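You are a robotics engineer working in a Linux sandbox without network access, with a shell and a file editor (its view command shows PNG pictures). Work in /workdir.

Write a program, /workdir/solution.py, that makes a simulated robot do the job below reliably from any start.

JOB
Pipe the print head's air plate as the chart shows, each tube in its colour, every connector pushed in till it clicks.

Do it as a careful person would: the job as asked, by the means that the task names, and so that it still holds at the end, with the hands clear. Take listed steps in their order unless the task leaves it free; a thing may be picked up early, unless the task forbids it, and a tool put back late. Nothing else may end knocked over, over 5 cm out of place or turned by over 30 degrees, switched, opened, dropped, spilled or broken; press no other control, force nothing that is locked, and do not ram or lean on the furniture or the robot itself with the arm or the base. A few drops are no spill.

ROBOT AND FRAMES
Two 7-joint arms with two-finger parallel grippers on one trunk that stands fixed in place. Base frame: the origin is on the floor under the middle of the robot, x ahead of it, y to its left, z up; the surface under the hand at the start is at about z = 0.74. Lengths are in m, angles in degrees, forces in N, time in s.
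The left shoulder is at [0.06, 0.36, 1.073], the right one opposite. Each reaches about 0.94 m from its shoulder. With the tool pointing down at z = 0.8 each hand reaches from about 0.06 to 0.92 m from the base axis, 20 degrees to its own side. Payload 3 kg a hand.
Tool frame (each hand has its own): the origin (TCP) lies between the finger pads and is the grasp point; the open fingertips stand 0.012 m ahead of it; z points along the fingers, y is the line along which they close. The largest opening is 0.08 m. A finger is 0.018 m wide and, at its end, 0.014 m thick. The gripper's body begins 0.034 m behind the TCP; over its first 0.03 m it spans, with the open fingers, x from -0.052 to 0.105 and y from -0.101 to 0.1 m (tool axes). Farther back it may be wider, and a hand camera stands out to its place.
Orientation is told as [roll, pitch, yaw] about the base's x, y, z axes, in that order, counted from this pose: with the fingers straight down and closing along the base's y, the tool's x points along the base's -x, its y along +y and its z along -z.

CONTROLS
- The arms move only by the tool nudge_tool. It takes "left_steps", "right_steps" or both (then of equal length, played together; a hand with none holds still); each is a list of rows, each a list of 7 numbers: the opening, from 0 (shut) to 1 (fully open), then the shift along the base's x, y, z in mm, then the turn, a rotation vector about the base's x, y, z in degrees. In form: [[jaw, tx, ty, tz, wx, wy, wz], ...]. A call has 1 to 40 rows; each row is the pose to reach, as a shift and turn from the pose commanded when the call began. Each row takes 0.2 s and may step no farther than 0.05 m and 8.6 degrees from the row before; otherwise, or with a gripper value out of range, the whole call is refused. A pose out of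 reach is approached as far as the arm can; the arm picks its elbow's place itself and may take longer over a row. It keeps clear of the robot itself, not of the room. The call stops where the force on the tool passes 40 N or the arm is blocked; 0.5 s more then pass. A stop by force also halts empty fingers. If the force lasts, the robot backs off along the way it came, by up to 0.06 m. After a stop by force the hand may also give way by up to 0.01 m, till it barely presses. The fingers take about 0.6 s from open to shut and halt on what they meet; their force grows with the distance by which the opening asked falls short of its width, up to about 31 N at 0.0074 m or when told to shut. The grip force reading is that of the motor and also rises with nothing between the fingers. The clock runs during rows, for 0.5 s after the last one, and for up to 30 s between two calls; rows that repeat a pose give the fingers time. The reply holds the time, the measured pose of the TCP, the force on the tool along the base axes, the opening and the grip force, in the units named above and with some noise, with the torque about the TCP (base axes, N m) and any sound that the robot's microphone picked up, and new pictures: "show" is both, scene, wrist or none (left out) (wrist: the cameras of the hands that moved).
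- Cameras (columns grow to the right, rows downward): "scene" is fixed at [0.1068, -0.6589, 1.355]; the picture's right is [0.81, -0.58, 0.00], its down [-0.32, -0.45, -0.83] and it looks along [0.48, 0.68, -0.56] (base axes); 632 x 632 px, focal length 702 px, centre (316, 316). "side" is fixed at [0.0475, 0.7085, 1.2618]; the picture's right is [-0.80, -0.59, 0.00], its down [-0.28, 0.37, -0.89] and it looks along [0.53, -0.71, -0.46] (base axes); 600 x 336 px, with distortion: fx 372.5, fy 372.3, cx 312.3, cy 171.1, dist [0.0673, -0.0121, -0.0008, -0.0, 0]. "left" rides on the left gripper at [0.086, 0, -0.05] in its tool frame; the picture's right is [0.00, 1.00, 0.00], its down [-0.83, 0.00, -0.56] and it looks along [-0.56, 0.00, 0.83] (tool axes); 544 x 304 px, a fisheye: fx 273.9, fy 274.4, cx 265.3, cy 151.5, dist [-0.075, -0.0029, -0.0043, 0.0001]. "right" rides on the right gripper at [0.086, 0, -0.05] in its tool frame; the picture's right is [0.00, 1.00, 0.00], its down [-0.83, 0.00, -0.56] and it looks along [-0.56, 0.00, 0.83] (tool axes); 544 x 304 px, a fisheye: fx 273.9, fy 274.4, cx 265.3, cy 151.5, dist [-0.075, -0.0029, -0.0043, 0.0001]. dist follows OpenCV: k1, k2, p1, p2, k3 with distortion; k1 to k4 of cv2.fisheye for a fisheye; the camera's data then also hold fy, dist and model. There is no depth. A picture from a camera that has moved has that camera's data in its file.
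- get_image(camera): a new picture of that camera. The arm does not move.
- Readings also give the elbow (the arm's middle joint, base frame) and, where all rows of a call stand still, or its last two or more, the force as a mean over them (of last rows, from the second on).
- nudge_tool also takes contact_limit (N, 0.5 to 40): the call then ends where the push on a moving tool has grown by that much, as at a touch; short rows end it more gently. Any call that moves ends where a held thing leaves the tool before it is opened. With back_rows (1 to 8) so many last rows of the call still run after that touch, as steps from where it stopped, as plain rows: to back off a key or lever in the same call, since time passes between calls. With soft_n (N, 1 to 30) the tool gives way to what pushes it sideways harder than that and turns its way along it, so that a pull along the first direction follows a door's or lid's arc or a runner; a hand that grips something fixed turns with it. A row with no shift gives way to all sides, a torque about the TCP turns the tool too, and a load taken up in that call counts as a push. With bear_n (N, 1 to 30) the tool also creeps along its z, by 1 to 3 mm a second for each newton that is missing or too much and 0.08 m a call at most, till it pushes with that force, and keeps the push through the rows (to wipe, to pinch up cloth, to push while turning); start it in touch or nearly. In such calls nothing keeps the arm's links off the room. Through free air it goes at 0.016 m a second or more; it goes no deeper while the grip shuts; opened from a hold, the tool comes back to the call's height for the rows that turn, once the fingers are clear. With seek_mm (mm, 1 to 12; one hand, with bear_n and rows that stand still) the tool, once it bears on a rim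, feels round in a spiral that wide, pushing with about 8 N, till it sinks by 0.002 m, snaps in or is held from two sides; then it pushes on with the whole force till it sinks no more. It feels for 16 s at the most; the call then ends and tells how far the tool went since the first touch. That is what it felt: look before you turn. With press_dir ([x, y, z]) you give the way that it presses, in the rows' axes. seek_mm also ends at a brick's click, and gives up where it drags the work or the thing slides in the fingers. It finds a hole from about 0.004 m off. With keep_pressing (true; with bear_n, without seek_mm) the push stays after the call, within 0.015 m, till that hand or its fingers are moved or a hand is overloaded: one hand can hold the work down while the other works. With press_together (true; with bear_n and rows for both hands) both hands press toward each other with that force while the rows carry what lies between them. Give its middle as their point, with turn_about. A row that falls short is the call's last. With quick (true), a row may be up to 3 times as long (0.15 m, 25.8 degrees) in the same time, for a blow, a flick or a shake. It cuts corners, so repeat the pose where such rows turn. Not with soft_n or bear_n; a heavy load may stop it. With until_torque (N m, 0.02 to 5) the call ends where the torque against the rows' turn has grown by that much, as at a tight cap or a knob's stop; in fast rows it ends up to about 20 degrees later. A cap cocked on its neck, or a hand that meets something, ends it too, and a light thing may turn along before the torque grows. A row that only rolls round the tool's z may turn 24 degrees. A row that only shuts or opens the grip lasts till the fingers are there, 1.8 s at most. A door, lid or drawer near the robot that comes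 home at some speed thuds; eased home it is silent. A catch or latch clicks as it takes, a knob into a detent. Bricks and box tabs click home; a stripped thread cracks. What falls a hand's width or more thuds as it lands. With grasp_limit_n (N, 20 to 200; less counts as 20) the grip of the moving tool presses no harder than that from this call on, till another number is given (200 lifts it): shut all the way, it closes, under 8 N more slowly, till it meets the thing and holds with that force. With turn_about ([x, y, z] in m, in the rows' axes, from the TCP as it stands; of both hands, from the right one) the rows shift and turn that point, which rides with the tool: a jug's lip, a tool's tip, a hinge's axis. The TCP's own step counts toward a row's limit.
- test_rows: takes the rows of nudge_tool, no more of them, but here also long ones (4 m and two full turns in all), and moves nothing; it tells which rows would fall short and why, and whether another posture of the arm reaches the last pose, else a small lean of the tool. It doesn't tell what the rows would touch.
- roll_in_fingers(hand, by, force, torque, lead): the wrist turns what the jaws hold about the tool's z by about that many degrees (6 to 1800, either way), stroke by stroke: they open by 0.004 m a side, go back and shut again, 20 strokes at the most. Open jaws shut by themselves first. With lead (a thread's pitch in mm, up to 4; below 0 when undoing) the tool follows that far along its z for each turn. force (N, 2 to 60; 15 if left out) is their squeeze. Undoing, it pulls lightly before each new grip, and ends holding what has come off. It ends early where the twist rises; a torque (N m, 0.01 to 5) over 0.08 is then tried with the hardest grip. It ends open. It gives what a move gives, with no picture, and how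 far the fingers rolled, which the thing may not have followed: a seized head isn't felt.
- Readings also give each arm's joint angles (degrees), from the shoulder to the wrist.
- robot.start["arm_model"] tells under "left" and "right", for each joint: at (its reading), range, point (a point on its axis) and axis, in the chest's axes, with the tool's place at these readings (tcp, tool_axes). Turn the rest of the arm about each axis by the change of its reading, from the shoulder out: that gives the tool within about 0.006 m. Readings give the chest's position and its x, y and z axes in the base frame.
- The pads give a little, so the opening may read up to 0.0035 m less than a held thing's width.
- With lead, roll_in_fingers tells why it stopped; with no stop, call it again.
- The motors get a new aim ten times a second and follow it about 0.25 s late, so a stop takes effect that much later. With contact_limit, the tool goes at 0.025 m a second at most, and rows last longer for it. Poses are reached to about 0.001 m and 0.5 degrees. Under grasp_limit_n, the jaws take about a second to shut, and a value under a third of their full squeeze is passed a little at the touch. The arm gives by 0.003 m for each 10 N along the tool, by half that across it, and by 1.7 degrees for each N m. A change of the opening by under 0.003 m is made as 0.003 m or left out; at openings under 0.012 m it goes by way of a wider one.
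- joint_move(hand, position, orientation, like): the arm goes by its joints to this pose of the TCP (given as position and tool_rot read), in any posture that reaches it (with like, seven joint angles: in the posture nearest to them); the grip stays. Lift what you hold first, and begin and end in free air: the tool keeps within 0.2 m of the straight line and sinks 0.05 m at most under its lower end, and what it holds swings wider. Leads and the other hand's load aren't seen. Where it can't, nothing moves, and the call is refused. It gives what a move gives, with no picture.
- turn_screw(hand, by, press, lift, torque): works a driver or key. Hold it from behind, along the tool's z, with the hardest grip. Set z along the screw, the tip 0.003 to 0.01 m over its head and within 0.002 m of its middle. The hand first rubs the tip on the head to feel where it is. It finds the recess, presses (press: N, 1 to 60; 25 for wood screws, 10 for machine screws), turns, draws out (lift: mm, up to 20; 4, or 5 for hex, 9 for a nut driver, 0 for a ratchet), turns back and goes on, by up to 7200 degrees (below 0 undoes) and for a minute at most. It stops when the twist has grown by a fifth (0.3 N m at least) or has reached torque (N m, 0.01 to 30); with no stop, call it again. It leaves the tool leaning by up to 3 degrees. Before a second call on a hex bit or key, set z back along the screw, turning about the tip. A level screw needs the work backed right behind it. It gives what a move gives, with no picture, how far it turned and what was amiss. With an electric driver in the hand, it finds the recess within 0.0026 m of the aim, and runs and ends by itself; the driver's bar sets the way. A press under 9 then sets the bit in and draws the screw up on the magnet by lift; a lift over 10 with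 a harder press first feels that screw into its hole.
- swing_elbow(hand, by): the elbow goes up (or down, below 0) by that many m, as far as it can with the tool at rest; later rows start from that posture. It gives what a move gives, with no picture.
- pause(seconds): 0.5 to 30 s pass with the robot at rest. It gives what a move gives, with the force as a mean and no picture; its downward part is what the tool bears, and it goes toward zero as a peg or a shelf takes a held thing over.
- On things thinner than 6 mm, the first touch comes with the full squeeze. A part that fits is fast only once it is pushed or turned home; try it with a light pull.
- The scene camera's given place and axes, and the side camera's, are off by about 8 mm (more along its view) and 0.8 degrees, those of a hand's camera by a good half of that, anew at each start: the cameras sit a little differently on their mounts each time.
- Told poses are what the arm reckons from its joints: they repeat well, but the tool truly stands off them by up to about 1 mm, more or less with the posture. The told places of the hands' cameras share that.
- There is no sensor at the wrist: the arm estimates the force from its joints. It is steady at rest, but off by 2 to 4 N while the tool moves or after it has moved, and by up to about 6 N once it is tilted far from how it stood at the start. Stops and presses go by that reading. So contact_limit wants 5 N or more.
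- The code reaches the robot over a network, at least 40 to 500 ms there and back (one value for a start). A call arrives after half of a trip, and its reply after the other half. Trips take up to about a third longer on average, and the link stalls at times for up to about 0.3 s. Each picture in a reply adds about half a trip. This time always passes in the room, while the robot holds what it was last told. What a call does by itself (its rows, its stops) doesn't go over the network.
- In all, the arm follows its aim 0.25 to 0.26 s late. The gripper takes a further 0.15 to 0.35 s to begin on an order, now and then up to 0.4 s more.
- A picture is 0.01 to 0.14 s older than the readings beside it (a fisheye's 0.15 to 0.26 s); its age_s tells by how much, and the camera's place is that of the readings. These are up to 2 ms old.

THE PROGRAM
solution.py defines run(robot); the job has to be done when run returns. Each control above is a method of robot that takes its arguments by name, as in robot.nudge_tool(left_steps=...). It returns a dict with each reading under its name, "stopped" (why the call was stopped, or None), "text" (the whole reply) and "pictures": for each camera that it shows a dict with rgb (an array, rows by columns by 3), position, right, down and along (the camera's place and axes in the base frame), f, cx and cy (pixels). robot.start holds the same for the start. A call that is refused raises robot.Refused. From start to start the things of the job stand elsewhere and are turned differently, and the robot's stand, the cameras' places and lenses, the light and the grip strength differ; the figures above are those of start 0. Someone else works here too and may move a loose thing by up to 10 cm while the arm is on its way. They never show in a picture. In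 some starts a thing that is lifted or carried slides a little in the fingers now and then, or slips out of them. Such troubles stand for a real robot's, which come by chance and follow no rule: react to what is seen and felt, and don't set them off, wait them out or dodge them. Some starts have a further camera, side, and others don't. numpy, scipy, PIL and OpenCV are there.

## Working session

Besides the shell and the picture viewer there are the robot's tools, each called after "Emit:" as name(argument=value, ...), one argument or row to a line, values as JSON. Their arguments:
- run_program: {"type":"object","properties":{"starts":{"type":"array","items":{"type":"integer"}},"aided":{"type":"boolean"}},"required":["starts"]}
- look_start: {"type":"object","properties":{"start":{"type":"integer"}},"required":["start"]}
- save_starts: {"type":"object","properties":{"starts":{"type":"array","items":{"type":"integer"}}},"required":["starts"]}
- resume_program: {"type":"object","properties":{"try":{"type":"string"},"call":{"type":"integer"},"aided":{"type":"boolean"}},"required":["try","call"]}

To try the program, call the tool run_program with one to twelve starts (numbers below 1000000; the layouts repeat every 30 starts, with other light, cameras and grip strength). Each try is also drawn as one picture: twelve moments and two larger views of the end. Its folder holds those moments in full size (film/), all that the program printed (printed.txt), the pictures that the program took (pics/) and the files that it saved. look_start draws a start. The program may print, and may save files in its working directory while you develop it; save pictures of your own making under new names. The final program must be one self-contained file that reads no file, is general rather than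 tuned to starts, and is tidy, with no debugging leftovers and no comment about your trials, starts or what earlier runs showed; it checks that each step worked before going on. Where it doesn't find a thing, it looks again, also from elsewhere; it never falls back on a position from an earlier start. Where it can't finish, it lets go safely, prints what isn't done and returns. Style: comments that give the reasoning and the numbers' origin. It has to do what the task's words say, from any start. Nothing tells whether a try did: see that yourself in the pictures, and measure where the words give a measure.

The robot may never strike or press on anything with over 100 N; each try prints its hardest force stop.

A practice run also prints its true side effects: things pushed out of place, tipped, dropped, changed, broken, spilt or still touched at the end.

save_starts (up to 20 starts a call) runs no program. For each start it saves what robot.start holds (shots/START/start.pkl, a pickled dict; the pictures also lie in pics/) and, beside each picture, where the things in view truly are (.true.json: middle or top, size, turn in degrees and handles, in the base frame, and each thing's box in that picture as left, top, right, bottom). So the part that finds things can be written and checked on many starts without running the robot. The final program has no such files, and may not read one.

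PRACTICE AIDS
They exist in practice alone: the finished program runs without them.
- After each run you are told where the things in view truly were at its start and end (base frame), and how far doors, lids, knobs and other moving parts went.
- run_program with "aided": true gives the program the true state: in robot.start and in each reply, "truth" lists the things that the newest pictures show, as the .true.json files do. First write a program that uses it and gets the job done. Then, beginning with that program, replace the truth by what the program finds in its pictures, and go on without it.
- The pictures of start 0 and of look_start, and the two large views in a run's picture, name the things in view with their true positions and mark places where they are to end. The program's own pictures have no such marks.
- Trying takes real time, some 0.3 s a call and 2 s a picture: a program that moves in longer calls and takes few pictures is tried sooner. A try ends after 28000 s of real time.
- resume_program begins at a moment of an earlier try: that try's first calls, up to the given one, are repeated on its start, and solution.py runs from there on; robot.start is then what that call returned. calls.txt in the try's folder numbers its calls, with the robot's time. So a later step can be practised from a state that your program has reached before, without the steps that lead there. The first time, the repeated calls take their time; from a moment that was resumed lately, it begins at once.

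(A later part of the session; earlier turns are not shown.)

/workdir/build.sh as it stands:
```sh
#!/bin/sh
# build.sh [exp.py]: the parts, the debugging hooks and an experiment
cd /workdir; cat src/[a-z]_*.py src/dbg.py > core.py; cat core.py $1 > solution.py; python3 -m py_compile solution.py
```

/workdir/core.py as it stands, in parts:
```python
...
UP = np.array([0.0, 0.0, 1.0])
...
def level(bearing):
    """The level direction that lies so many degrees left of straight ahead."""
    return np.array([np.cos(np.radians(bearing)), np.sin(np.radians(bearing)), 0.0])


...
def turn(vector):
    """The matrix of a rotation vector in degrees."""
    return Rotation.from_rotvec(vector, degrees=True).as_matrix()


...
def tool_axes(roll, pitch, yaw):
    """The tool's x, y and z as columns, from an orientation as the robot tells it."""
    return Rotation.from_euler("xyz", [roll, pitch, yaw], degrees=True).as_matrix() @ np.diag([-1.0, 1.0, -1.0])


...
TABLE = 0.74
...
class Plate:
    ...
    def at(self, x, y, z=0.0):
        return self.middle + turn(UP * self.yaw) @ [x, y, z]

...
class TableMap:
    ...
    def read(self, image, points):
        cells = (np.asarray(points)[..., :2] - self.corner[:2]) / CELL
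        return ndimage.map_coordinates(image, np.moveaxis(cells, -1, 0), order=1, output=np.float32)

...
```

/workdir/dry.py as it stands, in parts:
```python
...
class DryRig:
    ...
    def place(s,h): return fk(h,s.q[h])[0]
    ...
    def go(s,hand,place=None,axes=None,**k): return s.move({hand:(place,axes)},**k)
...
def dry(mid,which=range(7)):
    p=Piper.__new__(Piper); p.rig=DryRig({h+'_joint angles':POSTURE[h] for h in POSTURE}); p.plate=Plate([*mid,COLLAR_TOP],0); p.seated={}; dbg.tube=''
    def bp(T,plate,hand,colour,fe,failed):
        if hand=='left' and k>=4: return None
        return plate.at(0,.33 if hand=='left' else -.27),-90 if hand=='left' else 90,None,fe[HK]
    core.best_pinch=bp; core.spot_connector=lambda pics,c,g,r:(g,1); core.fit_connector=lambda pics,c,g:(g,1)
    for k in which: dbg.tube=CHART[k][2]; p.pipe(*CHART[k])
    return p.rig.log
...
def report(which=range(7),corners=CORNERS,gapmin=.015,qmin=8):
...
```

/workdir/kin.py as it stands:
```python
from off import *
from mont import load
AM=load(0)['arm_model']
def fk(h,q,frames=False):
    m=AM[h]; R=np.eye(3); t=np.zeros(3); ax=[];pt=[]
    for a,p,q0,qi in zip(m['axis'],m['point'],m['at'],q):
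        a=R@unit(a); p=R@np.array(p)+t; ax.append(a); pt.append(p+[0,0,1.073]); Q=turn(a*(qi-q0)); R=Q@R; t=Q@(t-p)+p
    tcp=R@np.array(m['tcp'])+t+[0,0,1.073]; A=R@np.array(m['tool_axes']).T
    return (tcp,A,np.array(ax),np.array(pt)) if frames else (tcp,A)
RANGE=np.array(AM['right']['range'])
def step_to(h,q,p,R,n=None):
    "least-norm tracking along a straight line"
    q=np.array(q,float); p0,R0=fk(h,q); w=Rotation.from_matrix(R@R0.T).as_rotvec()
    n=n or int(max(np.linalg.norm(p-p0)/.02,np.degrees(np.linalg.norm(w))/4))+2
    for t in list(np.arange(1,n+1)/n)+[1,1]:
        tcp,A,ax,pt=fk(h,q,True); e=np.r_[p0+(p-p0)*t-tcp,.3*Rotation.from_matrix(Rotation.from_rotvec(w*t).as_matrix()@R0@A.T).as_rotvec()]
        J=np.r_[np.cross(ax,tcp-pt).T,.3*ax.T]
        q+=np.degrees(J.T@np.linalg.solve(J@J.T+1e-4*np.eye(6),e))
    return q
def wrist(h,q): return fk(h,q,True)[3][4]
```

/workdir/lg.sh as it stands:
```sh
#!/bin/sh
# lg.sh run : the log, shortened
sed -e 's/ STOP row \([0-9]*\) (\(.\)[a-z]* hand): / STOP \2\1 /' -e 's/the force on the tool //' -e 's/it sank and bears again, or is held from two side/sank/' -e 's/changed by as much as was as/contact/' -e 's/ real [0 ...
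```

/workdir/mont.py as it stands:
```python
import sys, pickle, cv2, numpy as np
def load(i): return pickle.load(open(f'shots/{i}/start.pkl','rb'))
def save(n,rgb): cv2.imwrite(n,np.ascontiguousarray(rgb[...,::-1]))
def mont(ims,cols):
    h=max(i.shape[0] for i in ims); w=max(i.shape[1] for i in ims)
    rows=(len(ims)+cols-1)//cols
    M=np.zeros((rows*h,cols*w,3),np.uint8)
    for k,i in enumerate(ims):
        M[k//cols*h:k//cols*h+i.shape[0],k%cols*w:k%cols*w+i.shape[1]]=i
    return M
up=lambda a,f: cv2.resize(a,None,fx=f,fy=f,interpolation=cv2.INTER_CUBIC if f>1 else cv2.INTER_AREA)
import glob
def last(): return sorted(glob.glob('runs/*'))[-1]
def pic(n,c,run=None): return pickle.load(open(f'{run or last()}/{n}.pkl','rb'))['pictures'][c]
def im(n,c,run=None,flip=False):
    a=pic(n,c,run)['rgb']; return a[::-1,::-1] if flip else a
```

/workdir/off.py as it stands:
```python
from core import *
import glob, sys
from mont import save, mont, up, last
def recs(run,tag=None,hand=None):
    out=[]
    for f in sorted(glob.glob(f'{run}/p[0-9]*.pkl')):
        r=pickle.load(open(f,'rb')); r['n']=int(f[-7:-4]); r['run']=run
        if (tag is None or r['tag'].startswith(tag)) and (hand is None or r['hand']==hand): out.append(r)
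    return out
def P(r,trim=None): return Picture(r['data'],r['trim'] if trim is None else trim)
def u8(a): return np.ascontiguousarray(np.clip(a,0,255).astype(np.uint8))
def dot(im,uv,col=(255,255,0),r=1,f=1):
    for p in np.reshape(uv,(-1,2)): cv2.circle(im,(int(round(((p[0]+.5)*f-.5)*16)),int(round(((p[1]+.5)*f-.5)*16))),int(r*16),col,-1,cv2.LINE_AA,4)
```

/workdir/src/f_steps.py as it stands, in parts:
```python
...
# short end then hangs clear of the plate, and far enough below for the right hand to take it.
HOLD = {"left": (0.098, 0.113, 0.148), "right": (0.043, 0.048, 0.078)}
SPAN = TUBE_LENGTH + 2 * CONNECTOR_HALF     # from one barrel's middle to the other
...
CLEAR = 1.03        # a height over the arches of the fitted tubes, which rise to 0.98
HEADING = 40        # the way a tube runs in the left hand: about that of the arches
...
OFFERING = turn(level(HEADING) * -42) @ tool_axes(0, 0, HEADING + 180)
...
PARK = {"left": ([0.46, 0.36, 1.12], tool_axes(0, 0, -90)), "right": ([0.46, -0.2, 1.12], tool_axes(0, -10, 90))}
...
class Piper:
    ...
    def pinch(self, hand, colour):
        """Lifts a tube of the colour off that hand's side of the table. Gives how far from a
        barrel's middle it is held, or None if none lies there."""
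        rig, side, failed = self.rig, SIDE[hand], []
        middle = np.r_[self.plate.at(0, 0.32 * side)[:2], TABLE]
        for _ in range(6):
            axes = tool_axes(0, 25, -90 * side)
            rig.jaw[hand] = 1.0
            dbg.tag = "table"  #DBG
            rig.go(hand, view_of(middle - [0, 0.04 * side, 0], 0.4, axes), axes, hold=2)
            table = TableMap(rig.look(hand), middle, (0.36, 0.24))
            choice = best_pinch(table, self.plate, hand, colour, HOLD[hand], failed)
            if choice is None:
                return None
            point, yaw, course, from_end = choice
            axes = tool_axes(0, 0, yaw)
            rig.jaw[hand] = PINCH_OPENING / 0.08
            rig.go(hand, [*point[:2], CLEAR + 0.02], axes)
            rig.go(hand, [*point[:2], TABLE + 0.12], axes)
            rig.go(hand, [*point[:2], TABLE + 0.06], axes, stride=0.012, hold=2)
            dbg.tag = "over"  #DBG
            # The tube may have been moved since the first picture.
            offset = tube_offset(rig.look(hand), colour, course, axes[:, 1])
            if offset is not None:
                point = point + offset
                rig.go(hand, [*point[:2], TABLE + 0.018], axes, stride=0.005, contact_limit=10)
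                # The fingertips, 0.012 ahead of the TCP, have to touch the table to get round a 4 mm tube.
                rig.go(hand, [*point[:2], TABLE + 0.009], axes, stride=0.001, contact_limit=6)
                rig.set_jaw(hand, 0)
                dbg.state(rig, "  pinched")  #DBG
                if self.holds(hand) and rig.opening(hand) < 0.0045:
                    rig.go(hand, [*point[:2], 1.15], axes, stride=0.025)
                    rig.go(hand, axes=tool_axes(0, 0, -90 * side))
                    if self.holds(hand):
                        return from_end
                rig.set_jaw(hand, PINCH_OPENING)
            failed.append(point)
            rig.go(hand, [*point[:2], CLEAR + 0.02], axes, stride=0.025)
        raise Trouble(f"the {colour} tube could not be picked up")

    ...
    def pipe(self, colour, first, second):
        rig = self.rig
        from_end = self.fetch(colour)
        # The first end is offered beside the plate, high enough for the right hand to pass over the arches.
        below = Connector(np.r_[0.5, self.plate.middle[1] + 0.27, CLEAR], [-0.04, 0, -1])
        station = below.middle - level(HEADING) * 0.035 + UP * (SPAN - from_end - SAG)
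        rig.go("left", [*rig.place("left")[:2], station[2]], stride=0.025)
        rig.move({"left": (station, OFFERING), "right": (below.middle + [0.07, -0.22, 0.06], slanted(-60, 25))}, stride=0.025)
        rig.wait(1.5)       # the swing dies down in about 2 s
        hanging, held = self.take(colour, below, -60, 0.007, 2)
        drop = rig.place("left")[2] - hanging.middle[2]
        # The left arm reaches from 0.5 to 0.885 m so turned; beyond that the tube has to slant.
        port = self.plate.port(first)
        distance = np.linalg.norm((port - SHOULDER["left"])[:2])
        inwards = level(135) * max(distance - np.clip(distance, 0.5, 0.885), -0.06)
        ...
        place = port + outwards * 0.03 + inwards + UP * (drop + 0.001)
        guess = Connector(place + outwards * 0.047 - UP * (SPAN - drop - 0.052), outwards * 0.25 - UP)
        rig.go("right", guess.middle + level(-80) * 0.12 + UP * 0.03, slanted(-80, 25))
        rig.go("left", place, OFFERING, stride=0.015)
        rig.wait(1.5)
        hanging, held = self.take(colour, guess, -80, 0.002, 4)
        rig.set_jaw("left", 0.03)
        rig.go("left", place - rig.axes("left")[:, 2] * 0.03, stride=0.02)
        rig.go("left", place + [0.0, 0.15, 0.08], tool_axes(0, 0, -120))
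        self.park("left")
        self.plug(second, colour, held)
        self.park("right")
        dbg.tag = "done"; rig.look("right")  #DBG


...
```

```bash
cd /workdir && python3 - <<'E'
s=open('src/f_steps.py').read()
s=s.replace("np.r_[0.5, self.plate.middle[1] + 0.27, CLEAR]","[0.48, min(self.plate.middle[1] + 0.27, 0.25), CLEAR]")
s=s.replace('''        rig.go("left", place + [0.0, 0.15, 0.08], tool_axes(0, 0, -120))''','''        rig.go("left", place + level(115) * 0.13 + UP * 0.1, turn(level(HEADING) * 25) @ OFFERING)''')
s=s.replace('''(0.098, 0.113, 0.148)''','''(0.103, 0.113, 0.143)''')
s=s.replace('''        middle = np.r_[self.plate.at(0, 0.32 * side)[:2], TABLE]
''','''        middle = np.r_[self.plate.at(0, 0.32 * side)[:2], TABLE]
        neutral = tool_axes(0, 0, -50 * side)       # from here the short way round is never past the wrist's stop
''')
s=s.replace('''            rig.go(hand, [*point[:2], CLEAR + 0.02], axes)
            rig.go(hand, [*point[:2], TABLE + 0.12], axes)''','''            rig.go(hand, [*point[:2], CLEAR + 0.05], neutral)
            rig.go(hand, axes=axes)
            rig.go(hand, [*point[:2], TABLE + 0.12], axes)''')
s=s.replace('''rig.go(hand, axes=tool_axes(0, 0, -90 * side))''','''rig.go(hand, axes=neutral)''')
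s=s.replace('''            rig.go(hand, [*point[:2], CLEAR + 0.02], axes, stride=0.025)
''','''            rig.go(hand, [*point[:2], CLEAR + 0.05], stride=0.025)
            rig.go(hand, axes=neutral)
''')
s=s.replace('''rig.go("left", [*rig.place("left")[:2], station[2]], stride=0.025)''','''rig.go("left", [*rig.place("left")[:2], station[2]], PARK["left"][1], stride=0.025)''')
open('src/f_steps.py','w').write(s)
E
./build.sh; python3 -c "
import dry
dry.report((0,1,4,6),gapmin=.010,qmin=5)"; grep -h "==" runs/020_start*/log.txt | cut -c1-60; python3 -c "
import pickle,numpy as np
P=pickle.load(open('plates.pkl','rb'))
print([ (i,np.round(P[i][0] if isinstance(P[i],(list,tuple)) else P[i],2).tolist()[:2]) for i in range(30)])"
```

```text
  locate:712 right q4 (1, '2:P') 2:P
  plug:888 right q4 (1, '2:2B') 2:2B
  plug:895 right q4 (5, '2:2B') 2:2B
== AIR call 26 t 48.5 real 39 l [0.46,0.361,1.121] [0,0,-90]
== SQUEEGEE DOWN call 94 t 157.1 real 291 l [0.46,0.36,1.12]
== SQUEEGEE UP call 163 t 273.1 real 522 l [0.461,0.359,1.12
== AIR call 26 t 44.7 real 38 l [0.46,0.36,1.121] [1,0,-90] 
== SQUEEGEE DOWN call 94 t 146.0 real 249 l [0.46,0.36,1.119
== SQUEEGEE UP call 162 t 249.9 real 450 l [0.461,0.359,1.11
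== AIR call 26 t 47.3 real 40 l [0.46,0.361,1.12] [0,0,-90] 
Traceback (most recent call last):
  File "<string>", line 4, in <module>
    print([ (i,np.round(P[i][0] if isinstance(P[i],(list,tuple)) else P[i],2).tolist()[:2]) for i in range(30)])
               ~~~~~~~~~~~~~~~~~~~~~~~~~~~~~~~~~~~~~~~~~~~~~~~~~~~~~~~~~~~~~~~~~~~~~~~^^^^
TypeError: 'float' object is not subscriptable
```

Emit:
run_program(
  starts=[1,2,3,4],
  aided=true,
)

```text
start 1: the program ran to its end; ended at 376 s after 230 calls; force stops 1, the hardest at 54 N; side effects: air plugb is still touched; air tube green is still touched; picture: runs/021_start1/film.png
truly, at the start (base frame, m): black air tube middle [0.376, 0.256, 0.743]; black tube connector middle [0.34, 0.158, 0.746], turned 10.0 degrees; black tube connector middle [0.379, 0.152, 0.746], turned 160.0 degrees; green air tube middle [0.658, 0.222, 0.745]; green tube connector middle [0.695, 0.126, 0.746], turned 34.0 degrees; green tube connector middle [0.73, 0.145, 0.746], turned 34.0 degrees; orange air tube middle [0.608, 0.259, 0.743]; orange tube connector middle [0.549, 0.173, 0.746], turned 11.0 degrees; orange tube connector middle [0.586, 0.157, 0.746], turned 24.0 degrees; green air tube middle [0.389, -0.473, 0.743]; green tube connector middle [0.344, -0.378, 0.746], turned 43.0 degrees; green tube connector middle [0.383, -0.368, 0.746], turned -177.0 degrees; orange air tube middle [0.498, -0.482, 0.743]; orange tube connector middle [0.488, -0.377, 0.746], turned 98.0 degrees; orange tube connector middle [0.528, -0.381, 0.746], turned 13.0 degrees; green air tube middle [0.503, 0.249, 0.743]
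truly, at the end (base frame, m): black air tube middle [0.484, -0.055, 0.894]; black tube connector middle [0.456, -0.075, 0.809], turned -38.0 degrees; black tube connector middle [0.454, -0.004, 0.81], turned -50.0 degrees; green air tube middle [0.659, 0.223, 0.743]; green tube connector middle [0.695, 0.126, 0.746], turned 49.0 degrees; green tube connector middle [0.73, 0.145, 0.747], turned -163.0 degrees; orange air tube middle [0.579, 0.042, 0.853]; orange tube connector middle [0.571, -0.02, 0.762], turned -150.0 degrees; orange tube connector middle [0.609, -0.025, 0.811], turned -116.0 degrees; green air tube middle [0.389, -0.473, 0.743]; green tube connector middle [0.344, -0.378, 0.746], turned 43.0 degrees; green tube connector middle [0.383, -0.368, 0.746], turned -177.0 degrees; orange air tube middle [0.498, -0.482, 0.743]; orange tube connector middle [0.488, -0.377, 0.746], turned 98.0 degrees; orange tube connector middle [0.528, -0.381, 0.746], turned 13.0 degrees; green air tube middle [0.577, -0.074, 0.852]
not done: a move was stopped: stopped in row 2 (right hand): the force on the tool passed its limit at 54 N (the readings are from after the stop); the commanded pose is now the measured one

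start 2: the program ran to its end; ended at 459 s after 266 calls; force stops 0; side effects: air tube orange is still touched; picture: runs/021_start2/film.png
truly, at the start (base frame, m): black air tube middle [0.371, 0.271, 0.743]; black tube connector middle [0.331, 0.174, 0.746], turned 8.0 degrees; black tube connector middle [0.37, 0.166, 0.746], turned 158.0 degrees; green air tube middle [0.663, 0.336, 0.745]; green tube connector middle [0.624, 0.243, 0.746], turned -29.0 degrees; green tube connector middle [0.663, 0.234, 0.747], turned -38.0 degrees; orange air tube middle [0.557, 0.268, 0.743]; orange tube connector middle [0.526, 0.168, 0.746], turned 16.0 degrees; orange tube connector middle [0.566, 0.165, 0.746], turned 12.0 degrees; green air tube middle [0.423, -0.457, 0.743]; green tube connector middle [0.407, -0.354, 0.746], turned 26.0 degrees; green tube connector middle [0.447, -0.355, 0.746], turned 166.0 degrees; orange air tube middle [0.544, -0.439, 0.743]; orange tube connector middle [0.488, -0.35, 0.746], turned 124.0 degrees; orange tube connector middle [0.526, -0.336, 0.746], turned 39.0 degrees; green air tube middle [0.452, 0.302, 0.743]
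truly, at the end (base frame, m): black air tube middle [0.489, -0.002, 0.877]; black tube connector middle [0.456, -0.025, 0.809], turned -37.0 degrees; black tube connector middle [0.454, 0.046, 0.809], turned -53.0 degrees; green air tube middle [0.663, 0.336, 0.745]; green tube connector middle [0.624, 0.243, 0.746], turned -29.0 degrees; green tube connector middle [0.663, 0.234, 0.747], turned -38.0 degrees; orange air tube middle [0.607, 0.016, 0.952]; orange tube connector middle [0.555, -0.027, 0.922], turned -53.0 degrees; orange tube connector middle [0.607, 0.026, 0.81], turned -101.0 degrees; green air tube middle [0.423, -0.457, 0.743]; green tube connector middle [0.407, -0.354, 0.746], turned 26.0 degrees; green tube connector middle [0.447, -0.355, 0.746], turned 166.0 degrees; orange air tube middle [0.544, -0.439, 0.743]; orange tube connector middle [0.488, -0.35, 0.746], turned 124.0 degrees; orange tube connector middle [0.526, -0.336, 0.746], turned 39.0 degrees; green air tube middle [0.554, -0.02, 0.88]
not done: the connector was missed

start 3: the program ran to its end; ended at 172 s after 93 calls; force stops 1, the hardest at 40 N; side effects: air plugb is still touched; air tube black is still touched; picture: runs/021_start3/film.png
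truly, at the start (base frame, m): black air tube middle [0.468, 0.395, 0.743]; black tube connector middle [0.436, 0.296, 0.746], turned 12.0 degrees; black tube connector middle [0.476, 0.291, 0.746], turned 163.0 degrees; green air tube middle [0.756, 0.37, 0.743]; green tube connector middle [0.711, 0.275, 0.746], turned 4.0 degrees; green tube connector middle [0.75, 0.265, 0.746], turned 155.0 degrees; orange air tube middle [0.654, 0.419, 0.743]; orange tube connector middle [0.63, 0.317, 0.746], turned 25.0 degrees; orange tube connector middle [0.669, 0.316, 0.746], turned 25.0 degrees; green air tube middle [0.558, -0.347, 0.744]; green tube connector middle [0.52, -0.243, 0.746], turned 18.0 degrees; green tube connector middle [0.561, -0.25, 0.747], turned -159.0 degrees; orange air tube middle [0.608, -0.335, 0.744]; orange tube connector middle [0.6, -0.234, 0.746], turned 169.0 degrees; orange tube connector middle [0.642, -0.232, 0.746], turned 169.0 degrees; green air tube middle [0.588, 0.404, 0.743]
truly, at the end (base frame, m): black air tube middle [0.568, 0.177, 0.946]; black tube connector middle [0.535, 0.164, 0.916], turned -50.0 degrees; black tube connector middle [0.551, 0.155, 0.834], turned -57.0 degrees; green air tube middle [0.756, 0.37, 0.743]; green tube connector middle [0.711, 0.275, 0.746], turned 4.0 degrees; green tube connector middle [0.75, 0.265, 0.746], turned 155.0 degrees; orange air tube middle [0.654, 0.419, 0.743]; orange tube connector middle [0.63, 0.317, 0.746], turned 25.0 degrees; orange tube connector middle [0.669, 0.316, 0.746], turned 25.0 degrees; green air tube middle [0.558, -0.347, 0.744]; green tube connector middle [0.52, -0.243, 0.746], turned 18.0 degrees; green tube connector middle [0.561, -0.25,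 0.747], turned -159.0 degrees; orange air tube middle [0.608, -0.335, 0.744]; orange tube connector middle [0.6, -0.234, 0.746], turned 169.0 degrees; orange tube connector middle [0.642, -0.232, 0.746], turned 169.0 degrees; green air tube middle [0.588, 0.404, 0.743]
not done: AIR did not click

start 4: the program ran to its end; ended at 147 s after 92 calls; force stops 0; side effects: air tube black is still touched; picture: runs/021_start4/film.png
truly, at the start (base frame, m): black air tube middle [0.376, 0.266, 0.743]; black tube connector middle [0.381, 0.162, 0.746], turned 137.0 degrees; black tube connector middle [0.419, 0.171, 0.746], turned -177.0 degrees; green air tube middle [0.819, 0.228, 0.743]; green tube connector middle [0.742, 0.158, 0.746], turned -18.0 degrees; green tube connector middle [0.774, 0.134, 0.746], turned 133.0 degrees; orange air tube middle [0.632, 0.258, 0.743]; orange tube connector middle [0.583, 0.165, 0.746], turned 11.0 degrees; orange tube connector middle [0.622, 0.154, 0.746], turned 11.0 degrees; green air tube middle [0.398, -0.439, 0.743]; green tube connector middle [0.378, -0.337, 0.746], turned 29.0 degrees; green tube connector middle [0.418, -0.337, 0.746], turned 169.0 degrees; orange air tube middle [0.588, -0.502, 0.743]; orange tube connector middle [0.523, -0.42, 0.746], turned 131.0 degrees; orange tube connector middle [0.558, -0.402, 0.746], turned 46.0 degrees; green air tube middle [0.53, 0.28, 0.743]
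truly, at the end (base frame, m): black air tube middle [0.54, -0.054, 0.884]; black tube connector middle [0.504, -0.004, 0.81], turned 123.0 degrees; black tube connector middle [0.503, -0.026, 0.801], turned 134.0 degrees; green air tube middle [0.819, 0.228, 0.743]; green tube connector middle [0.742, 0.158, 0.746], turned -18.0 degrees; green tube connector middle [0.774, 0.134, 0.746], turned 133.0 degrees; orange air tube middle [0.632, 0.258, 0.743]; orange tube connector middle [0.583, 0.165, 0.746], turned 11.0 degrees; orange tube connector middle [0.622, 0.154, 0.746], turned 11.0 degrees; green air tube middle [0.398, -0.439, 0.743]; green tube connector middle [0.378, -0.337, 0.746], turned 29.0 degrees; green tube connector middle [0.418, -0.337, 0.746], turned 169.0 degrees; orange air tube middle [0.588, -0.502, 0.743]; orange tube connector middle [0.523, -0.42, 0.746], turned 131.0 degrees; orange tube connector middle [0.558, -0.402, 0.746], turned 46.0 degrees; green air tube middle [0.53, 0.28, 0.743]
not done: the connector slipped out
```

```bash
cd /workdir; for s in 3 4; do echo "-- $s"; ./lg.sh 021_start$s | grep -v -e "^  hover" -e pinched -e "l. contact" -e "^  over" -e "^  best"; done
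```

```text
-- 3
   call 7 OFF right 0.0168 5.5 [32,67,11,33,4,101,34]
calibrated 75 0.22 [0.629,0.032,0.797,-0.076] [-5.9,-0.2,-3.7,-8.0,-0.7,5.5] [-0.5,-1.5,8.0,1.8,-3.3,-5.3]
== AIR call 24 t 45.5 l [0.46,0.36,1.121] [0,0,-90] r [0.459,-0.199,1.12] [0,-10,90]
   call 33 62.6 STOP l8 passed its limit at 40 N (th []
  locate 43 off [2.8,-5.0,7.4] tilt [-2.3,0.4] 0.61 0.88 tilt 3
   held 47 [8.2,-6.0] tilt 17 op 0.0122
  port AIR 2 [0.352,-0.439,0.133]
   call 55 102.0 STOP r5 changed by as much as was a []
   held 56 [-6.0,-14.5] tip [1.3,-0.3,12.3]  tilt 4 op 0.0122
   call 58 106.7 STOP r5 sank []
   held 58 [-6.0,-14.5] tip [0.8,-1.5,3.4]  tilt 4 op 0.0122
   held 59 [8.0,-4.8] tip [4.9,-10.0,-10.7]  tilt 4 op 0.0122
   held 64 [8.0,-4.8] tip [-1.5,3.1,2.8]  tilt 3 op 0.0122
   call 66 120.6 STOP r5 sank []
   held 66 [8.0,-4.8] tip [0.3,-0.1,-8.2]  tilt 3 op 0.0122
   held 67 [9.5,2.7] tip [3.5,-7.0,-9.8]  tilt 3 op 0.0122
   held 72 [8.0,-4.7] tip [-2.4,5.3,2.3]  tilt 3 op 0.0122
   call 74 137.2 STOP r5 sank []
   held 74 [8.0,-4.7] tip [0.6,-1.2,-7.4]  tilt 5 op 0.0122
   held 75 [10.1,5.7] tip [5.0,-10.5,-9.6]  tilt 5 op 0.0122
   held 80 [8.0,-4.7] tip [-4.6,7.3,1.8]  tilt 5 op 0.0122
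   call 82 154.6 STOP r5 sank []
   held 82 [8.0,-4.7] tip [-8.7,14.1,-15.7]  tilt 2 op 0.0122
   held 83 [6.8,-8.3] tip [-10.1,17.3,-14.4]  tilt 2 op 0.0122
   held 88 [7.4,-4.4] tip [-2.6,5.3,2.2]  tilt 1 op 0.0122
   call 90 168.4 STOP r5 sank []
   held 90 [7.4,-4.4] tip [-3.0,10.3,-10.6]  tilt 1 op 0.0122
   held 91 [7.2,-4.4] tip [-3.0,10.3,-10.4]  tilt 1 op 0.0122
TROUBLE AIR did not click
 call 92 t 171.8 l [0.576,0.191,1.012] [42,0,-140] r [0.553,0.151,0.841] [0,-41,115]
-- 4
calibrated 71 0.17 [0.579,-0.119,0.795,-0.314] [0.4,-0.9,9.7,-5.7,5.7,3.2] [2.3,-1.4,0.1,-3.0,-7.9,1.5]
== AIR call 25 t 42.8 l [0.461,0.36,1.12] [0,0,-90] r [0.46,-0.2,1.12] [0,-10,90]
  locate 44 off [2.4,-7.0,8.7] tilt [-0.4,-1.8] 0.65 0.78 tilt 3
   held 48 [8.4,-5.0] tilt 16 op 0.0122
  port AIR 2 [-0.82,0.618,0.682]
   held 57 [8.4,-5.0] tip [-0.2,-0.5,1.9]  tilt 2 op 0.0122
   call 59 101.7 STOP r5 sank ['snap']
   held 59 [8.4,-5.0] tip [-0.4,0.6,-10.3] snap tilt 3 op 0.0122
  locate 69 off [3.1,-3.8,-2.6] tilt [-8.6,-8.5] 0.56 0.81 tilt 12
   call 71 OFF right 0.0136 0.2 [-5,1,38,145,58,31,-120]
   held 73 [4.7,-10.8] tilt 11 op 0.0105
  port P 2 [-0.929,0.781,0.629]
   held 87 [4.7,-10.8] tip [-0.193,-0.007,1.378] snap tilt 12 op 0.0105
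   call 88 144.0 STOP r5 the held thing left the tool; the commanded pose  []
   held 88 [4.7,-10.8] tip [0.0,-0.3,-5.5]   op 0.0
   held 89 [13.1,-5.7] tip [2.3,-5.2,-13.7]   op 0.0
TROUBLE the connector slipped out
 call 91 t 147.1 l [0.46,0.36,1.12] [0,0,-90] r [0.51,-0.085,0.843] [0,-40,115]
```

```bash
cd /workdir && for s in 1 2; do echo "-- $s"; ./lg.sh 021_start$s | grep -v -e "^  hover" -e pinched -e "l. contact" -e "sank .'snap" -e "^  port" | sed 's/ l \[.*//' ; done
```

```text
-- 1
calibrated 74 0.18 [0.529,-0.118,0.797,-0.005] [-2.3,0.7,-4.5,-0.8,-6.3,-0.7] [-2.1,3.9,-4.8,-0.7,4.4,-5.2]
== AIR call 23 t 40.3
  best left black 0.0 [0.36,0.266,0.744] -101.3965 0.113
  over -1.5 0.6917
  locate 42 off [2.5,-5.5,7.4] tilt [-2.3,1.1] 0.67 0.8 tilt 3
   held 46 [8.2,-7.2] tilt 16 op 0.0115
   held 55 [8.2,-7.2] tip [0.3,0.3,2.3]  tilt 3 op 0.0115
   call 57 97.0 STOP r5 sank []
   held 57 [8.2,-7.2] tip [-0.1,-0.3,-6.2]  tilt 5 op 0.0115
   held 58 [8.3,-6.8] tip [0.1,-0.7,-6.3]  tilt 5 op 0.0115
   call 59 100.7 STOP  ['snap']
   call 59 OFF right 0.0093 0 [-14,35,47,132,42,26,-127]
   held 59 [8.3,-6.8] tip [0.4,-0.4,-9.7] snap tilt 5 op 0.0115
   call 61 OFF right 0.0088 0 [-18,32,46,133,40,30,-128]
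  locate 69 off [2.8,-3.9,3.2] tilt [-11.5,-6.5] 0.5 0.81 tilt 14
   held 73 [3.5,-4.0] tilt 8 op 0.0119
   held 86 [3.5,-4.0] tip [-0.7,-0.5,2.2] snap tilt 1 op 0.0119
   held 87 [3.5,-4.0] tip [-0.2,0.2,-10.4] snap tilt 0 op 0.0119
== SQUEEGEE DOWN call 94 t 153.6
  best left green 0.0 [0.488,0.264,0.744] -111.5586 0.113
  over 0.0 0.8853
   call 103 170.3 STOP l10 changed by as much as was a []
  locate 113 off [0.9,-6.8,6.2] tilt [-2.3,-0.1] 1.0 0.85 
   held 117 [8.6,-5.2]  op 0.0119
   held 126 [8.6,-5.2] tip [0.8,-0.0,2.6] snap  op 0.0119
   call 128 212.7 STOP r5 sank []
   held 128 [8.6,-5.2] tip [-0.6,-2.1,-7.2]   op 0.0119
   held 129 [7.9,-8.4] tip [1.0,0.6,-6.5]   op 0.0119
   call 130 216.4 STOP  ['snap']
   call 130 OFF right 0.0105 0 [-3,50,44,118,25,-14,-68]
   held 130 [7.9,-8.4] tip [1.1,1.1,-8.4] snap  op 0.0119
   call 132 OFF right 0.0105 0 [-11,47,48,126,23,-16,-68]
  locate 140 off [9.6,-4.1,-2.5] tilt [-8.9,-6.6] 1.0 0.9 
   held 144 [4.4,-4.4]  op 0.0119
   held 158 [4.4,-4.4] tip [0.7,0.1,2.0] snap  op 0.0119
   call 159 265.1 STOP r5 sank []
   held 159 [4.4,-4.4] tip [0.3,-0.3,-8.5]   op 0.0119
   held 160 [4.4,-4.4] tip [0.3,-0.3,-8.5]   op 0.0119
   call 161 268.3 STOP r12 changed by as much as was  ['snap']
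   held 161 [4.4,-4.4] tip [0.0,-0.2,-10.5] snap  op 0.0119
== SQUEEGEE UP call 168 t 279.9
  best left orange 4.1646 [0.604,0.303,0.744] -117.3709 0.143
  over 0.5 0.8518
   call 177 296.0 STOP l10 changed by as much as was a []
  locate 187 off [-14.4,-19.8,-9.0] tilt [-2.4,0.6] 0.99 0.92 tilt 3
   held 191 [7.5,-6.4] tilt 17 op 0.0119
   held 200 [7.5,-6.4] tip [0.3,-0.3,2.0] snap tilt 3 op 0.0119
   held 202 [7.5,-6.4] tip [-0.0,0.3,-10.0] snap tilt 4 op 0.0119
  locate 212 off [40.7,11.8,-14.8] tilt [-9.5,5.3] 0.58 0.29 tilt 15
  locate 216 off [59.6,50.6,-86.7] tilt [1.471,1.093] 0.77 0.76 tilt 2
  locate 220 off [-1.2,-1.7,1.3] tilt [0.5,-2.2] 0.96 0.82 tilt 2
   held 224 [7.1,-5.2] tilt 6 op 0.0137
   call 229 375.9 STOP r2 passed its limit at 54 N (t []
TROUBLE a move was stopped: stopped in row 2 (right hand): passed its limit at 54 N (the readings are from after the stop); the commanded pose is now the measured one
 call 229 t 375.9
-- 2
calibrated 75 0.11 [0.529,-0.068,0.797,-0.082] [1.3,-1.1,1.7,-2.1,-4.5,-8.3] [2.7,1.6,0.5,-7.0,2.6,-1.6]
== AIR call 23 t 41.7
  best left black 0.0 [0.354,0.282,0.744] -104.5897 0.113
  over -0.5 0.6679
  locate 42 off [3.3,-6.2,8.7] tilt [-2.1,0.7] 0.61 0.89 tilt 3
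   held 46 [8.6,-6.2] tilt 18 op 0.0121
   held 55 [8.6,-6.2] tip [-0.129,-0.573,1.37]  tilt 4 op 0.0121
   call 57 104.3 STOP r5 sank []
   held 57 [8.6,-6.2] tip [0.4,-0.4,-8.2]  tilt 5 op 0.0121
   held 58 [10.0,0.0] tip [3.0,-6.1,-9.9]  tilt 5 op 0.0121
   held 63 [8.6,-6.7] tip [-1.4,2.6,1.5]  tilt 2 op 0.0121
   held 65 [8.6,-6.7] tip [-0.4,0.9,-10.6] snap tilt 3 op 0.0121
  locate 75 off [3.4,-3.5,4.6] tilt [-11.5,-5.7] 0.46 0.84 tilt 14
   held 79 [4.5,-4.4] tilt 7 op 0.0122
   call 92 159.7 STOP r6 changed by as much as was a []
   held 93 [-10.7,-15.4] tip [-0.2,-0.8,4.7] snap tilt 1 op 0.0122
   call 94 174.5 STOP r5 sank []
   held 94 [-10.7,-15.4] tip [-3.1,-13.2,-9.6]  tilt 5 op 0.0122
   held 95 [-10.7,-15.4] tip [-3.1,-13.2,-9.6]  tilt 5 op 0.0122
   call 99 180.5 STOP r3 changed by as much as was a []
   held 100 [-10.7,-15.4] tip [0.6,3.0,13.9]  tilt 2 op 0.0122
   call 101 184.5 STOP r5 sank []
   held 101 [-10.7,-15.4] tip [-0.4,0.6,4.6]  tilt 1 op 0.0122
   held 102 [2.2,-10.0] tip [2.0,-4.6,-8.1]  tilt 1 op 0.0122
   held 107 [4.0,-4.5] tip [-0.6,6.0,1.5]  tilt 2 op 0.0122
   held 108 [4.0,-4.5] tip [-0.5,0.7,-9.9] snap tilt 2 op 0.0122
== SQUEEGEE DOWN call 115 t 209.1
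  best left green 0.0 [0.43,0.307,0.744] -79.9894 0.113
  over 0.5 0.892
   call 124 225.4 STOP l10 changed by as much as was a []
  locate 134 off [1.6,-5.9,7.7] tilt [-2.8,2.0] 1.0 0.9 
   held 138 [9.9,-4.7]  op 0.0118
   held 147 [9.9,-4.7] tip [0.2,0.2,2.2] snap  op 0.0118
   held 149 [9.9,-4.7] tip [0.3,0.2,-10.1] snap  op 0.0118
  locate 159 off [8.2,-5.9,0.7] tilt [-9.6,-7.3] 1.0 0.93 
   held 163 [4.9,-5.1]  op 0.0122
   held 177 [4.9,-5.1] tip [-0.8,0.7,2.1] snap  op 0.0122
   held 178 [4.9,-5.1] tip [-0.0,-0.2,-10.2] snap  op 0.0122
== SQUEEGEE UP call 185 t 328.6
  best left orange 0.0 [0.535,0.277,0.744] -92.7722 0.113
  over 0.0 0.8969
   call 194 345.2 STOP l10 changed by as much as was a []
  locate 204 off [3.4,-5.1,8.0] tilt [-2.1,-0.1] 0.99 0.91 tilt 3
   held 208 [9.1,-7.0] tilt 16 op 0.012
   held 217 [9.1,-7.0] tip [0.0,-0.2,2.4] snap tilt 5 op 0.0119
   held 219 [9.1,-7.0] tip [-0.3,-0.5,-9.5] snap tilt 5 op 0.0117
  locate 229 off [3.8,-7.2,2.8] tilt [-10.6,-5.9] 1.0 0.9 tilt 13
   held 233 [0.7,-15.4] tilt 9 op 0.0122
  locate 239 off [0.822,1.457,-1.053] tilt [-9.9,-6.3] 1.0 0.93 tilt 12
   held none 243 tilt 7 op 0.012
  locate 249 off [0.42,-0.396,0.547] tilt [-9.7,-5.8] 1.0 0.91 tilt 12
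   held none 253 tilt 5 op 0.0116
  locate 259 off [1.9,2.3,-1.8] tilt [-8.9,-5.2] 1.0 0.94 tilt 11
   held none 263 tilt 3 op 0.0119
TROUBLE the connector was missed
 call 265 t 458.9
```

```bash
cd /workdir && cat > v2.py <<'E'
from off import *
ims=[]
for a in sys.argv[2:]:
    run,ns=a.split(':')
    for n in ns.split(','):
        r=pickle.load(open(f'runs/{run}/p{int(n):03d}.pkl','rb')); im=u8(r['data']['rgb'])[::-1,::-1]
        if sys.argv[1]=='z': im=up(np.ascontiguousarray(im[:160,235:320]),2)
        im=im.copy(); cv2.putText(im,f"{run[-2:]} {n} {r['tag']}",(3,im.shape[0]-6),0,.45,(255,255,0),1); ims.append(im)
save('v/a.png',mont(ims,8 if sys.argv[1]=='z' else 2))
E
python3 v2.py z 021_start3:52,56,59,67,75,83 021_start2:58,89,95,102,233,243,253,263 021_start4:73 021_start1:129; grep -a -h "call 33" -A1 runs/021_start3/log.txt | cut -c1-200
```

```text
   call 33 62.6 STOP row 8 (left hand): the force on the tool passed its limit at 40 N (th []
  pinched call 34 t 64.4 real 51 l [0.45,0.403,0.753] [0,0,-101] op 0.0029 q [-1,22,-3,154,12,4,-116] r [0.459,-0.199,1.12] [0,-10,90] op 0.0799 q [18,-24,0,137,10,64,-76]
```

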